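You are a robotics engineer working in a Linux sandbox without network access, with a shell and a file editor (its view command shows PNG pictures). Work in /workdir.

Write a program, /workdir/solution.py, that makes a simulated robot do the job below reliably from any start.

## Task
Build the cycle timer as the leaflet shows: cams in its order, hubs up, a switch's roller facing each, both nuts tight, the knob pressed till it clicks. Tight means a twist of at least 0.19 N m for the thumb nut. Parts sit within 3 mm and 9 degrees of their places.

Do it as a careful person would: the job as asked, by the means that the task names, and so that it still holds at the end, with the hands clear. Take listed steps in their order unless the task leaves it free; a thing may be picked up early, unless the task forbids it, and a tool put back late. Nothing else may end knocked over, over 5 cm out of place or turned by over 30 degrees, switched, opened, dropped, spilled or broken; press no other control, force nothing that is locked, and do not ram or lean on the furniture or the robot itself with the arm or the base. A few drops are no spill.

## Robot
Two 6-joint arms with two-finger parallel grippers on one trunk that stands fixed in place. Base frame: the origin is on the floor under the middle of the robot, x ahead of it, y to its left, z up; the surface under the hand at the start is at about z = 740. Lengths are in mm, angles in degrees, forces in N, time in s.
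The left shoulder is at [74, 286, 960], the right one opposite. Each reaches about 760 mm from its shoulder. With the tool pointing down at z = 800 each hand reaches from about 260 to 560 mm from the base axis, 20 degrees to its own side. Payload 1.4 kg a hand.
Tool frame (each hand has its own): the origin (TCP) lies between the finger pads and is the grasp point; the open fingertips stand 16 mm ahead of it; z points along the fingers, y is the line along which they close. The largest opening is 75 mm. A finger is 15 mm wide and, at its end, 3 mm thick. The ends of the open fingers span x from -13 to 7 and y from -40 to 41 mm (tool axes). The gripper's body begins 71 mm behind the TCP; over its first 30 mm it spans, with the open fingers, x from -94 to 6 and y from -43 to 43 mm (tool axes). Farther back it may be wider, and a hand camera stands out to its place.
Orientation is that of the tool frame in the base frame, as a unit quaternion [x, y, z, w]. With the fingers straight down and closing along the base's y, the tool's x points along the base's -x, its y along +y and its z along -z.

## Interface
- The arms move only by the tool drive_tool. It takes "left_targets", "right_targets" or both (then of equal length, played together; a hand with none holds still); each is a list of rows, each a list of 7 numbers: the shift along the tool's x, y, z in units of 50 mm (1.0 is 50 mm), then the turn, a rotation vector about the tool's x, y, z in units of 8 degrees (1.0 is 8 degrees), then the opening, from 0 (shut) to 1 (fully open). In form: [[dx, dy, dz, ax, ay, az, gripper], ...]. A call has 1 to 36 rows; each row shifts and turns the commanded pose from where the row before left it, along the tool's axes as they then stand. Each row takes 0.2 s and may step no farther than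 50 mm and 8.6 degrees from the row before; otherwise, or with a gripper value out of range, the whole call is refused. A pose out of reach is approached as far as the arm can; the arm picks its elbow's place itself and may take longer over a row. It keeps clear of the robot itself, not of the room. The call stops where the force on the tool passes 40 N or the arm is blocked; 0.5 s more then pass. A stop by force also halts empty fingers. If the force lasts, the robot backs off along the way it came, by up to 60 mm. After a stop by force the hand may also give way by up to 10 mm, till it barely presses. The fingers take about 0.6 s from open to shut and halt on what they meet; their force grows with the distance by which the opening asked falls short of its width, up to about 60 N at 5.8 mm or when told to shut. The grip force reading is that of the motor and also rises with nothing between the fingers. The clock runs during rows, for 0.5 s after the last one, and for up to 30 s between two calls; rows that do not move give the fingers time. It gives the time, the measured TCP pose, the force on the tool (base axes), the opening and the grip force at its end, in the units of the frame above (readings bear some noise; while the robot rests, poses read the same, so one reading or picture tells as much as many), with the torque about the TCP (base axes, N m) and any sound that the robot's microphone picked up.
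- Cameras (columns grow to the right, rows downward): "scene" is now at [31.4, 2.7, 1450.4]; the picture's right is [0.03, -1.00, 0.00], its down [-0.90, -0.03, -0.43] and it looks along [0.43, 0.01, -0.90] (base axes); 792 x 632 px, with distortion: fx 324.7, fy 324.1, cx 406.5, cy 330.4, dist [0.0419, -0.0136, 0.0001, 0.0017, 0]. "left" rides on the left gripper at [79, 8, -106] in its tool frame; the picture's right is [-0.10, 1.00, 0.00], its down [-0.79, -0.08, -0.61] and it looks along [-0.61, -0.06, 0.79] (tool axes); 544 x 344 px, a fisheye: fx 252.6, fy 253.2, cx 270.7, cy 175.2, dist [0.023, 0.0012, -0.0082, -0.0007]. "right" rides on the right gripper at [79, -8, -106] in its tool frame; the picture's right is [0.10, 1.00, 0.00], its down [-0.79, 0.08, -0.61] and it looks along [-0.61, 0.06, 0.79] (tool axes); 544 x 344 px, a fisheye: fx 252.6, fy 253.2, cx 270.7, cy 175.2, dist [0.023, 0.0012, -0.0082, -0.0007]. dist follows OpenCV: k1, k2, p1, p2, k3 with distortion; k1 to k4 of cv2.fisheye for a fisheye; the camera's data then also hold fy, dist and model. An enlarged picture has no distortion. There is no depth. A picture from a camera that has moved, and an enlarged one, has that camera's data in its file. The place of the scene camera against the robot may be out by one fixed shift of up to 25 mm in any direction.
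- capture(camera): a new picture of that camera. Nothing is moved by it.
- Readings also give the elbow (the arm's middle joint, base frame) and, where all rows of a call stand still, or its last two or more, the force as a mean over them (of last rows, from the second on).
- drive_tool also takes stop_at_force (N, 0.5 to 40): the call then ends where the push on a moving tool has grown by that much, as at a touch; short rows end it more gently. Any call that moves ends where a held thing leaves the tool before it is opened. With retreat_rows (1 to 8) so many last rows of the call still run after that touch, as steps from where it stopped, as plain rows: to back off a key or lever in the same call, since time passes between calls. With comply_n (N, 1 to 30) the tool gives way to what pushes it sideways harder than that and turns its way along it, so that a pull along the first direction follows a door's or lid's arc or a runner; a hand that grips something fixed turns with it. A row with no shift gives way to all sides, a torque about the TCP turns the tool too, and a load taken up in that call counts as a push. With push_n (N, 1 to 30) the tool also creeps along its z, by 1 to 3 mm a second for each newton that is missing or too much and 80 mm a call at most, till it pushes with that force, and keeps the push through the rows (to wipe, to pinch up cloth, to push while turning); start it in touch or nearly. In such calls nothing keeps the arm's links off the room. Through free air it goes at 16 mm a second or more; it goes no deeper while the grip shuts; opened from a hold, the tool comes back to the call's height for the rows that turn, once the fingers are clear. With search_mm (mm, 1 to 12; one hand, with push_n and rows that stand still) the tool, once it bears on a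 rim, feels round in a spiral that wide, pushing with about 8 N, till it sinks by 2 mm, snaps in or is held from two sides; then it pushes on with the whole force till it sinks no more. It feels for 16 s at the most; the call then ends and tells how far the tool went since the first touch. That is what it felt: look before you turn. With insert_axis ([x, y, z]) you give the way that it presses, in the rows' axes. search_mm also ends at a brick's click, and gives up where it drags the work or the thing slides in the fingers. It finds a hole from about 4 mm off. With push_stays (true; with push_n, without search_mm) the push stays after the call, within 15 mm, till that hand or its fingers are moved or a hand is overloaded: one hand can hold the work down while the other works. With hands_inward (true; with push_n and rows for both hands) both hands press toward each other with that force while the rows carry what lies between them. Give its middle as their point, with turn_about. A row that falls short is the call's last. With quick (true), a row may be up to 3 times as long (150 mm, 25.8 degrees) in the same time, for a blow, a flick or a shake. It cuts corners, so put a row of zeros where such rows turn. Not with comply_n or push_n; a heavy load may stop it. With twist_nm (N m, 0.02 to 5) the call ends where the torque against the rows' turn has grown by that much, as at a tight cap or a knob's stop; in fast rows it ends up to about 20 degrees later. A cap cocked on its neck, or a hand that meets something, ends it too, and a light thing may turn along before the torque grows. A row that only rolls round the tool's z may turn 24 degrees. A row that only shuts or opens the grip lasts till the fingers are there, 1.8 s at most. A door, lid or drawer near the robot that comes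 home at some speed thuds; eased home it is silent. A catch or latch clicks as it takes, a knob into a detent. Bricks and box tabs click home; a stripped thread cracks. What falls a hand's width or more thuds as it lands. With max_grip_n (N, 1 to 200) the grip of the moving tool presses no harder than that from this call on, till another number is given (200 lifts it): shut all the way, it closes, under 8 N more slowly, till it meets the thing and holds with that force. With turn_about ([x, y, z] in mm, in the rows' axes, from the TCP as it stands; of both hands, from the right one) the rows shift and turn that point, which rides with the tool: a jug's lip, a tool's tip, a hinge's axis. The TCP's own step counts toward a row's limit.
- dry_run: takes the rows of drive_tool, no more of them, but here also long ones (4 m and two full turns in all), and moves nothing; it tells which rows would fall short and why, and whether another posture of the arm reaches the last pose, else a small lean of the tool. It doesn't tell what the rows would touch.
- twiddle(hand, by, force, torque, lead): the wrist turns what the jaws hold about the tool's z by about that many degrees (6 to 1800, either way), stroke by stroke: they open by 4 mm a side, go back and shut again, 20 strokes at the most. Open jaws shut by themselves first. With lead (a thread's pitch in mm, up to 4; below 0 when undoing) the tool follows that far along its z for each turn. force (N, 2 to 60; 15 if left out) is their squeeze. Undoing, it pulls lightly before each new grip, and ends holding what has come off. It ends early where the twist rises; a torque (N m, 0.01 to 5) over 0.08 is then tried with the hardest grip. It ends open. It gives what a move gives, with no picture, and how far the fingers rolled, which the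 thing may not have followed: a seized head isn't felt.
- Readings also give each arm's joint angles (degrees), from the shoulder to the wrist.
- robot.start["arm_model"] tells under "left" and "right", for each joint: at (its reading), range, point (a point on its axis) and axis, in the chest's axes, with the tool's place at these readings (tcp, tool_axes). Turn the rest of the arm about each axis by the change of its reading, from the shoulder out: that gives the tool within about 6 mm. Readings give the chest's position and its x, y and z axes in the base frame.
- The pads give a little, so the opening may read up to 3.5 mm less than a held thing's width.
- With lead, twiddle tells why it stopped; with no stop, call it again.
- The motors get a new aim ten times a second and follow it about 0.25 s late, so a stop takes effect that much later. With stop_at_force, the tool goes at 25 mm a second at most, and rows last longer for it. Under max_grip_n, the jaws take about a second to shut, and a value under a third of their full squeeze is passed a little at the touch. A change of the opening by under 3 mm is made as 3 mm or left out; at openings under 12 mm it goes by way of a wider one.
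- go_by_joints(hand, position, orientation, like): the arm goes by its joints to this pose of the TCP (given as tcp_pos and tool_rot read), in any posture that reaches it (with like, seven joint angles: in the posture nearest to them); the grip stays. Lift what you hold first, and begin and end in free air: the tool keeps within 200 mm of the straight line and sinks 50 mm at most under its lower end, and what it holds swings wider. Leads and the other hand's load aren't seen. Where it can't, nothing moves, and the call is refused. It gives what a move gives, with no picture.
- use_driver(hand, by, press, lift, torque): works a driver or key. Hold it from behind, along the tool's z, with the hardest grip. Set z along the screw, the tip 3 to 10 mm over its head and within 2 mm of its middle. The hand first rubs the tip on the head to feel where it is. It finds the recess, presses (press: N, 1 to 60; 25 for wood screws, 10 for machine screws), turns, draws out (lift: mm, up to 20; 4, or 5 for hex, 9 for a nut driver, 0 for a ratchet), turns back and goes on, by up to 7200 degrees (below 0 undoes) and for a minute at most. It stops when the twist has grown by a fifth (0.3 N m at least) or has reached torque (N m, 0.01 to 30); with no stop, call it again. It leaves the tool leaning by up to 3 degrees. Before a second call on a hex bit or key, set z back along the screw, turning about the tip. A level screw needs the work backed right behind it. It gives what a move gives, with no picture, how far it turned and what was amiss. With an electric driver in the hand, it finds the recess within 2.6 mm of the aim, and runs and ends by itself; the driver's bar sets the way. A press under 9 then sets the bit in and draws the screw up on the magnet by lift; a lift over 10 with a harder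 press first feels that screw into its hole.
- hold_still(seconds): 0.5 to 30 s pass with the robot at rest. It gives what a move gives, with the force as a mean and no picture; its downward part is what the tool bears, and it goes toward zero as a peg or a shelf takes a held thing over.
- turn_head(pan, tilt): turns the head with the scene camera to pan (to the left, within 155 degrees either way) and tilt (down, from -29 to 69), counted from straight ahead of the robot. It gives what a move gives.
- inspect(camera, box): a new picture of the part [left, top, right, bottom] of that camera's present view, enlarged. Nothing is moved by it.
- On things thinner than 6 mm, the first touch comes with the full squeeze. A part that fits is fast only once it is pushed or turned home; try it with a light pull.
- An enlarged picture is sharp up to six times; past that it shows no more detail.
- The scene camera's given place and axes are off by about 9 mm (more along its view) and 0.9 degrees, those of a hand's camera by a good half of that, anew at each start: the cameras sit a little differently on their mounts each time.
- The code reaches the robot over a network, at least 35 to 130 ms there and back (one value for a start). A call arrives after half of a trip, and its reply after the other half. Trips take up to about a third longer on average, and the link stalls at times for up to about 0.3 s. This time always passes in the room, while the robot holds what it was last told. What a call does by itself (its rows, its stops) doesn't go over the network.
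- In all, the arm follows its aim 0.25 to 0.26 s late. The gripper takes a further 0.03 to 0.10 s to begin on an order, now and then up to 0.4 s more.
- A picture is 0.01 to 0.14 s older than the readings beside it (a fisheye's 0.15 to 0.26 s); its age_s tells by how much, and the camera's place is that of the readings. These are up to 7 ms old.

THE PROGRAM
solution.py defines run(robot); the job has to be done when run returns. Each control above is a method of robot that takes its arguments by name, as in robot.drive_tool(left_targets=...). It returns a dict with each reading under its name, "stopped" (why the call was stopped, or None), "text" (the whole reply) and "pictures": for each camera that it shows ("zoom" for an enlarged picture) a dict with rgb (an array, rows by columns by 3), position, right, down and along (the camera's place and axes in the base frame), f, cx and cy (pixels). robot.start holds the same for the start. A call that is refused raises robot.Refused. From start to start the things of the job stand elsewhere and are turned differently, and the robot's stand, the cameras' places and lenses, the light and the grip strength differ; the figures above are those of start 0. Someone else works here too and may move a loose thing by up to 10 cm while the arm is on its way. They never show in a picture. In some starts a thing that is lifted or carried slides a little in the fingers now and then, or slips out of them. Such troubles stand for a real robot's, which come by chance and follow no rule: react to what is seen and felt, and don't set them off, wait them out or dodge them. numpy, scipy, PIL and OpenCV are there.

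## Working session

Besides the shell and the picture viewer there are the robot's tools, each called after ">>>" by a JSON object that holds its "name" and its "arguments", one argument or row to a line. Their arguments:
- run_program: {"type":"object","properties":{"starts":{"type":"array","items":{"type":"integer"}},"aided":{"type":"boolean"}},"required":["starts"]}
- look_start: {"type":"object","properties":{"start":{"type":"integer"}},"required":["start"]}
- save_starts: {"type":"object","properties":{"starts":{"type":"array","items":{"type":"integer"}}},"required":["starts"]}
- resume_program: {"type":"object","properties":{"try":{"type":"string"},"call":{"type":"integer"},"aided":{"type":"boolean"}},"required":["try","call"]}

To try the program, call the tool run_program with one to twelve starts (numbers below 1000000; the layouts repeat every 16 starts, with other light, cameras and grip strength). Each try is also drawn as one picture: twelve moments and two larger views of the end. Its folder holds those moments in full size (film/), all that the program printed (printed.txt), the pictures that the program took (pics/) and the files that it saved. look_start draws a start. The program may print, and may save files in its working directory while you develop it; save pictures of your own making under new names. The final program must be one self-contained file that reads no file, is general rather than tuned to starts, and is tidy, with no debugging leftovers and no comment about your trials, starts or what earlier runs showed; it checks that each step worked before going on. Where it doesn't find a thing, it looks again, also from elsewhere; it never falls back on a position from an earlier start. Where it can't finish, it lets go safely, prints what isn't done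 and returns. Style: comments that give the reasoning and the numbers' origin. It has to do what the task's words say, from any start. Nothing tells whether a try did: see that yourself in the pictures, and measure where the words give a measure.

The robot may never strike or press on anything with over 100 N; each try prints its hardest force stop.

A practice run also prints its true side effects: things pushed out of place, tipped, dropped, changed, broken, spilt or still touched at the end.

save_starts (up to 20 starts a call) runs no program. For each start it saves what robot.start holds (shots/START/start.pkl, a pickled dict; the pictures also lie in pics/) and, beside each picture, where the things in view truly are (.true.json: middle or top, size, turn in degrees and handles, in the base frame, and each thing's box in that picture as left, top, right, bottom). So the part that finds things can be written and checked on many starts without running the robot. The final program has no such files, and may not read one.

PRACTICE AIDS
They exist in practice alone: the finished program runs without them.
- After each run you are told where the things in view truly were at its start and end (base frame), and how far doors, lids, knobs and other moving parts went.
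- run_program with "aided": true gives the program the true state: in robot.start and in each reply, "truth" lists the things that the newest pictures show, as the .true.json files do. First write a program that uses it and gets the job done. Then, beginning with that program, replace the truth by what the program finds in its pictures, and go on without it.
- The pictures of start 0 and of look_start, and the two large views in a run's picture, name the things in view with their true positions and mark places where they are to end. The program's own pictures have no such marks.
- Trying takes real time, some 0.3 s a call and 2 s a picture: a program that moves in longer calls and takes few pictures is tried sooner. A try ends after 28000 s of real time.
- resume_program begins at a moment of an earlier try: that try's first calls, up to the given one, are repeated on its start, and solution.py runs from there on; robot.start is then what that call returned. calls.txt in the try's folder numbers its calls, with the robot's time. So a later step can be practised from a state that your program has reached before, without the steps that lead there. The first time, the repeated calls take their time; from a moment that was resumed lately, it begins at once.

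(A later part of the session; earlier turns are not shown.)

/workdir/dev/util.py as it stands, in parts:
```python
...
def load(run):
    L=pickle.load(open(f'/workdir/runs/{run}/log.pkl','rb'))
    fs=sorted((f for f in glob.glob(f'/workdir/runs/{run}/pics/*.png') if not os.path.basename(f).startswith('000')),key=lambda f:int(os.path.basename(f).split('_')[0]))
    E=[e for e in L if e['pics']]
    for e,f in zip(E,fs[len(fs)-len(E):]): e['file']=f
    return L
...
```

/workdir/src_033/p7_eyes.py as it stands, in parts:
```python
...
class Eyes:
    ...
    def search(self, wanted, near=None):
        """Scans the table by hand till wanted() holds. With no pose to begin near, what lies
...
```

View /workdir/pics/a.png

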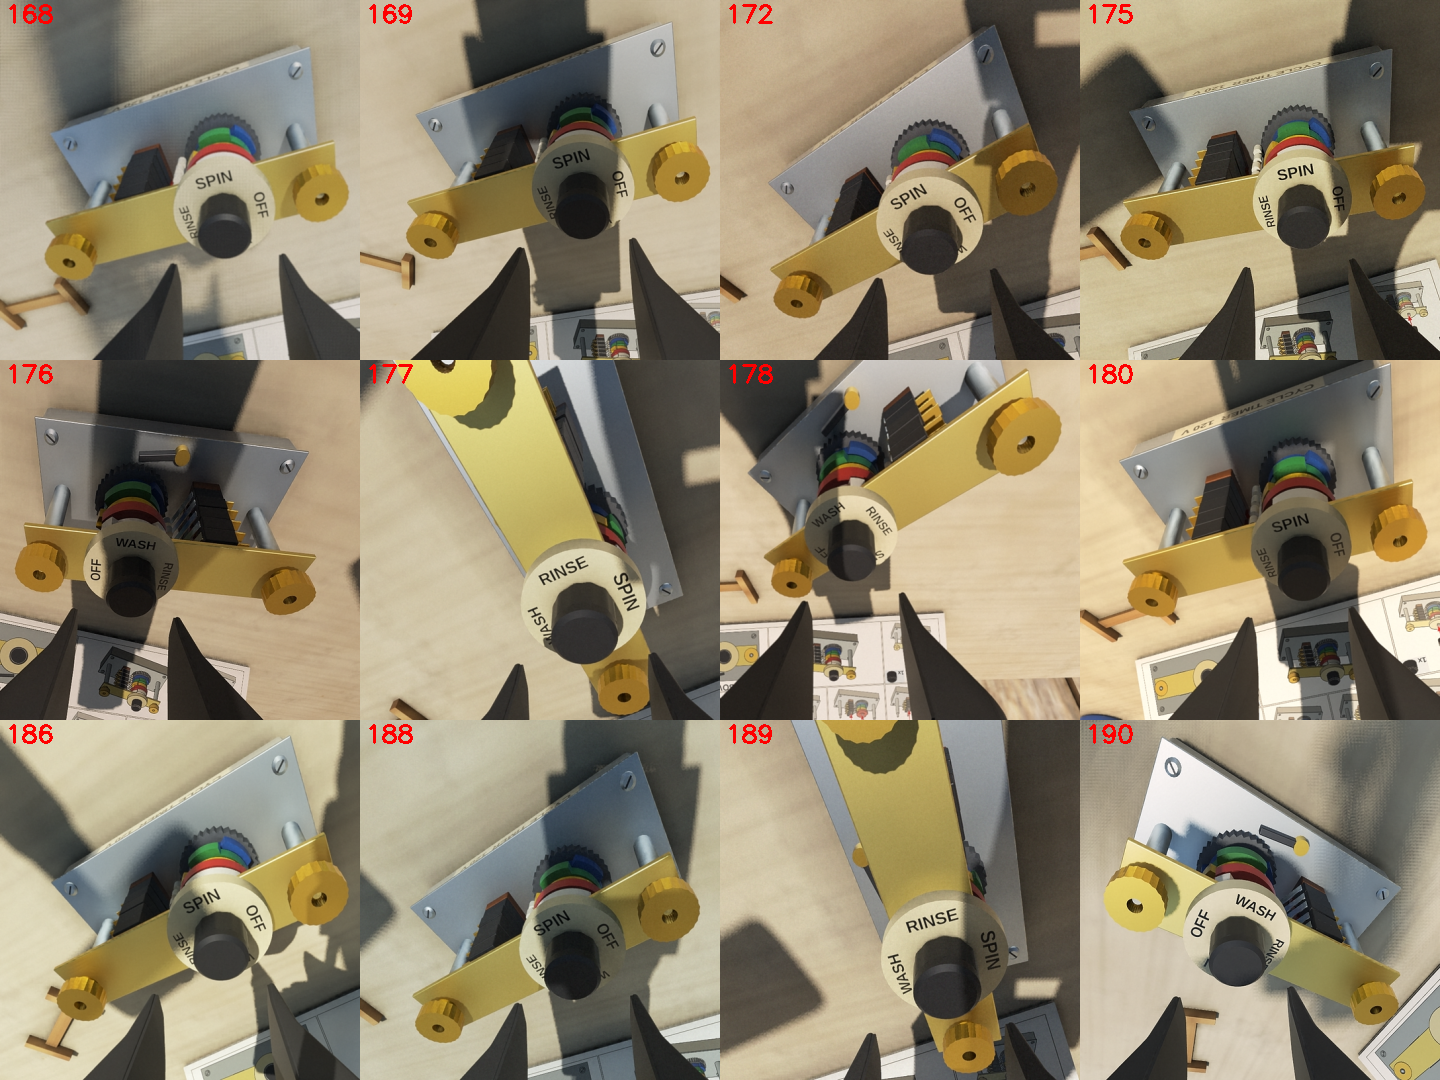

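View /workdir/runs/035_start190/film.png

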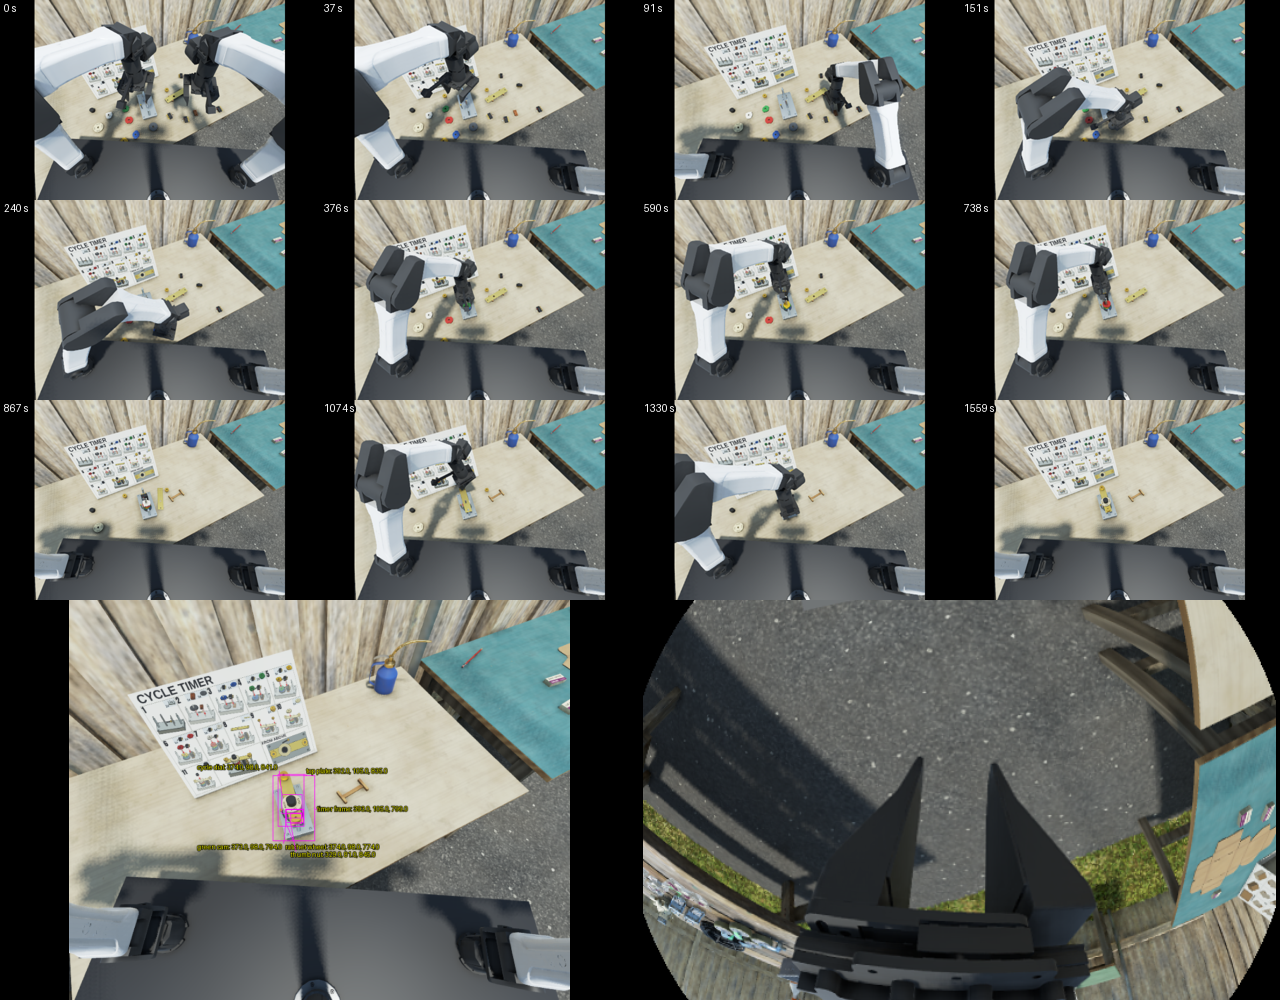

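```bash
cd /workdir && python3 - <<'E'
import glob, cv2, numpy as np, re, json
rows=[]
for s in (180,186,190):
    d='runs/035_start%d'%s
    fs=sorted(glob.glob(d+'/pics/*.png'), key=lambda f:int(re.search(r'/(\d+)_\w+\.png',f).group(1)))
    # head pictures after the 55 % mark show the first search for the plate
    info=[]
    for f in fs:
        j=json.load(open(f[:-4]+'.json')); info.append(j['position'][2]>1300)
    idx=[i for i in range(1,len(fs)) if info[i] and not info[i-1]]
    print(s,len(fs),idx)
E
```

```text
180 400 [3, 256, 274]
186 270 [3]
190 291 [3, 199]
```

```bash
cd /workdir && python3 - <<'E'
import glob, cv2, numpy as np, re, json
rows=[]
for s,a in ((180,246),(190,189)):
    d='runs/035_start%d'%s
    fs=sorted(glob.glob(d+'/pics/*.png'), key=lambda f:int(re.search(r'/(\d+)_\w+\.png',f).group(1)))
    ims=[]
    for i in range(a,a+12):
        im=cv2.resize(cv2.imread(fs[i]),(260,260),interpolation=cv2.INTER_AREA); cv2.putText(im,'%d:%d'%(s,i),(5,20),0,.6,(0,0,255),2); ims.append(im)
    rows+= [np.hstack(ims[:6]),np.hstack(ims[6:])]
cv2.imwrite('pics/a.png',np.vstack(rows))
E
```

```text
(no output)
```

View /workdir/pics/a.png

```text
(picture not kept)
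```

```bash
cd /workdir && md5sum solution.py final_033.py runs/034_start160/solution.py runs/035_start190/solution.py && python3 -c "import solution; print(callable(solution.run))" && grep -v -H "is built" runs/03[45]_start*/printed.txt | cut -c1-130; grep -l "is built" runs/03[45]_start*/printed.txt | wc -l; grep -n -E "^(TIGHT|FIRM|SNUG)" solution.py; rm -rf __pycache__
```

```text
94348a9d433468cb6de9902c7aa22e5c  solution.py
94348a9d433468cb6de9902c7aa22e5c  final_033.py
94348a9d433468cb6de9902c7aa22e5c  runs/034_start160/solution.py
94348a9d433468cb6de9902c7aa22e5c  runs/035_start190/solution.py
True
runs/034_start160/printed.txt:At the switch: the right arm was stopped: stopped in row 5 (right hand): the held thing left the too
runs/034_start166/printed.txt:At the switch: the left arm was stopped: stopped in row 4 (left hand): the held thing left the tool;
runs/034_start173/printed.txt:At the thumb nut: the thumb nut was lost from sight
runs/035_start175/printed.txt:At the switch: the switch was not found
runs/035_start175/printed.txt:At the switch: the switch was not found
runs/035_start180/printed.txt:At the switch: a pose is out of the left arm's reach
runs/035_start180/printed.txt:At the top plate: the left arm was stopped: stopped in row 13 (left hand): the held thing left the t
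runs/035_start180/printed.txt:At the top plate: the top plate is not on its seat
runs/035_start180/printed.txt:At the top plate: the left arm was stopped: stopped in row 4 (left hand): the held thing left the to
runs/035_start180/printed.txt:At the top plate: the top plate is not seen in the fingers
runs/035_start186/printed.txt:At the switch: the right arm was stopped: stopped in row 7 (right hand): the held thing left the too
runs/035_start186/printed.txt:At the top plate: the left arm was stopped: stopped in row 5 (left hand): the held thing left the to
runs/035_start186/printed.txt:At the top plate: the top plate is not on its seat
runs/035_start190/printed.txt:At the top plate: the left arm was stopped: stopped in row 13 (left hand): the held thing left the t
runs/035_start190/printed.txt:At the top plate: the top plate is not on its seat
24
2284:TIGHT = .34
2285:FIRM = .4       # what is aimed at; much above it the hardest grip slips
2286:SNUG = .13      # more than a free nut ever reads; the lighter grip slips at about 0.2
```

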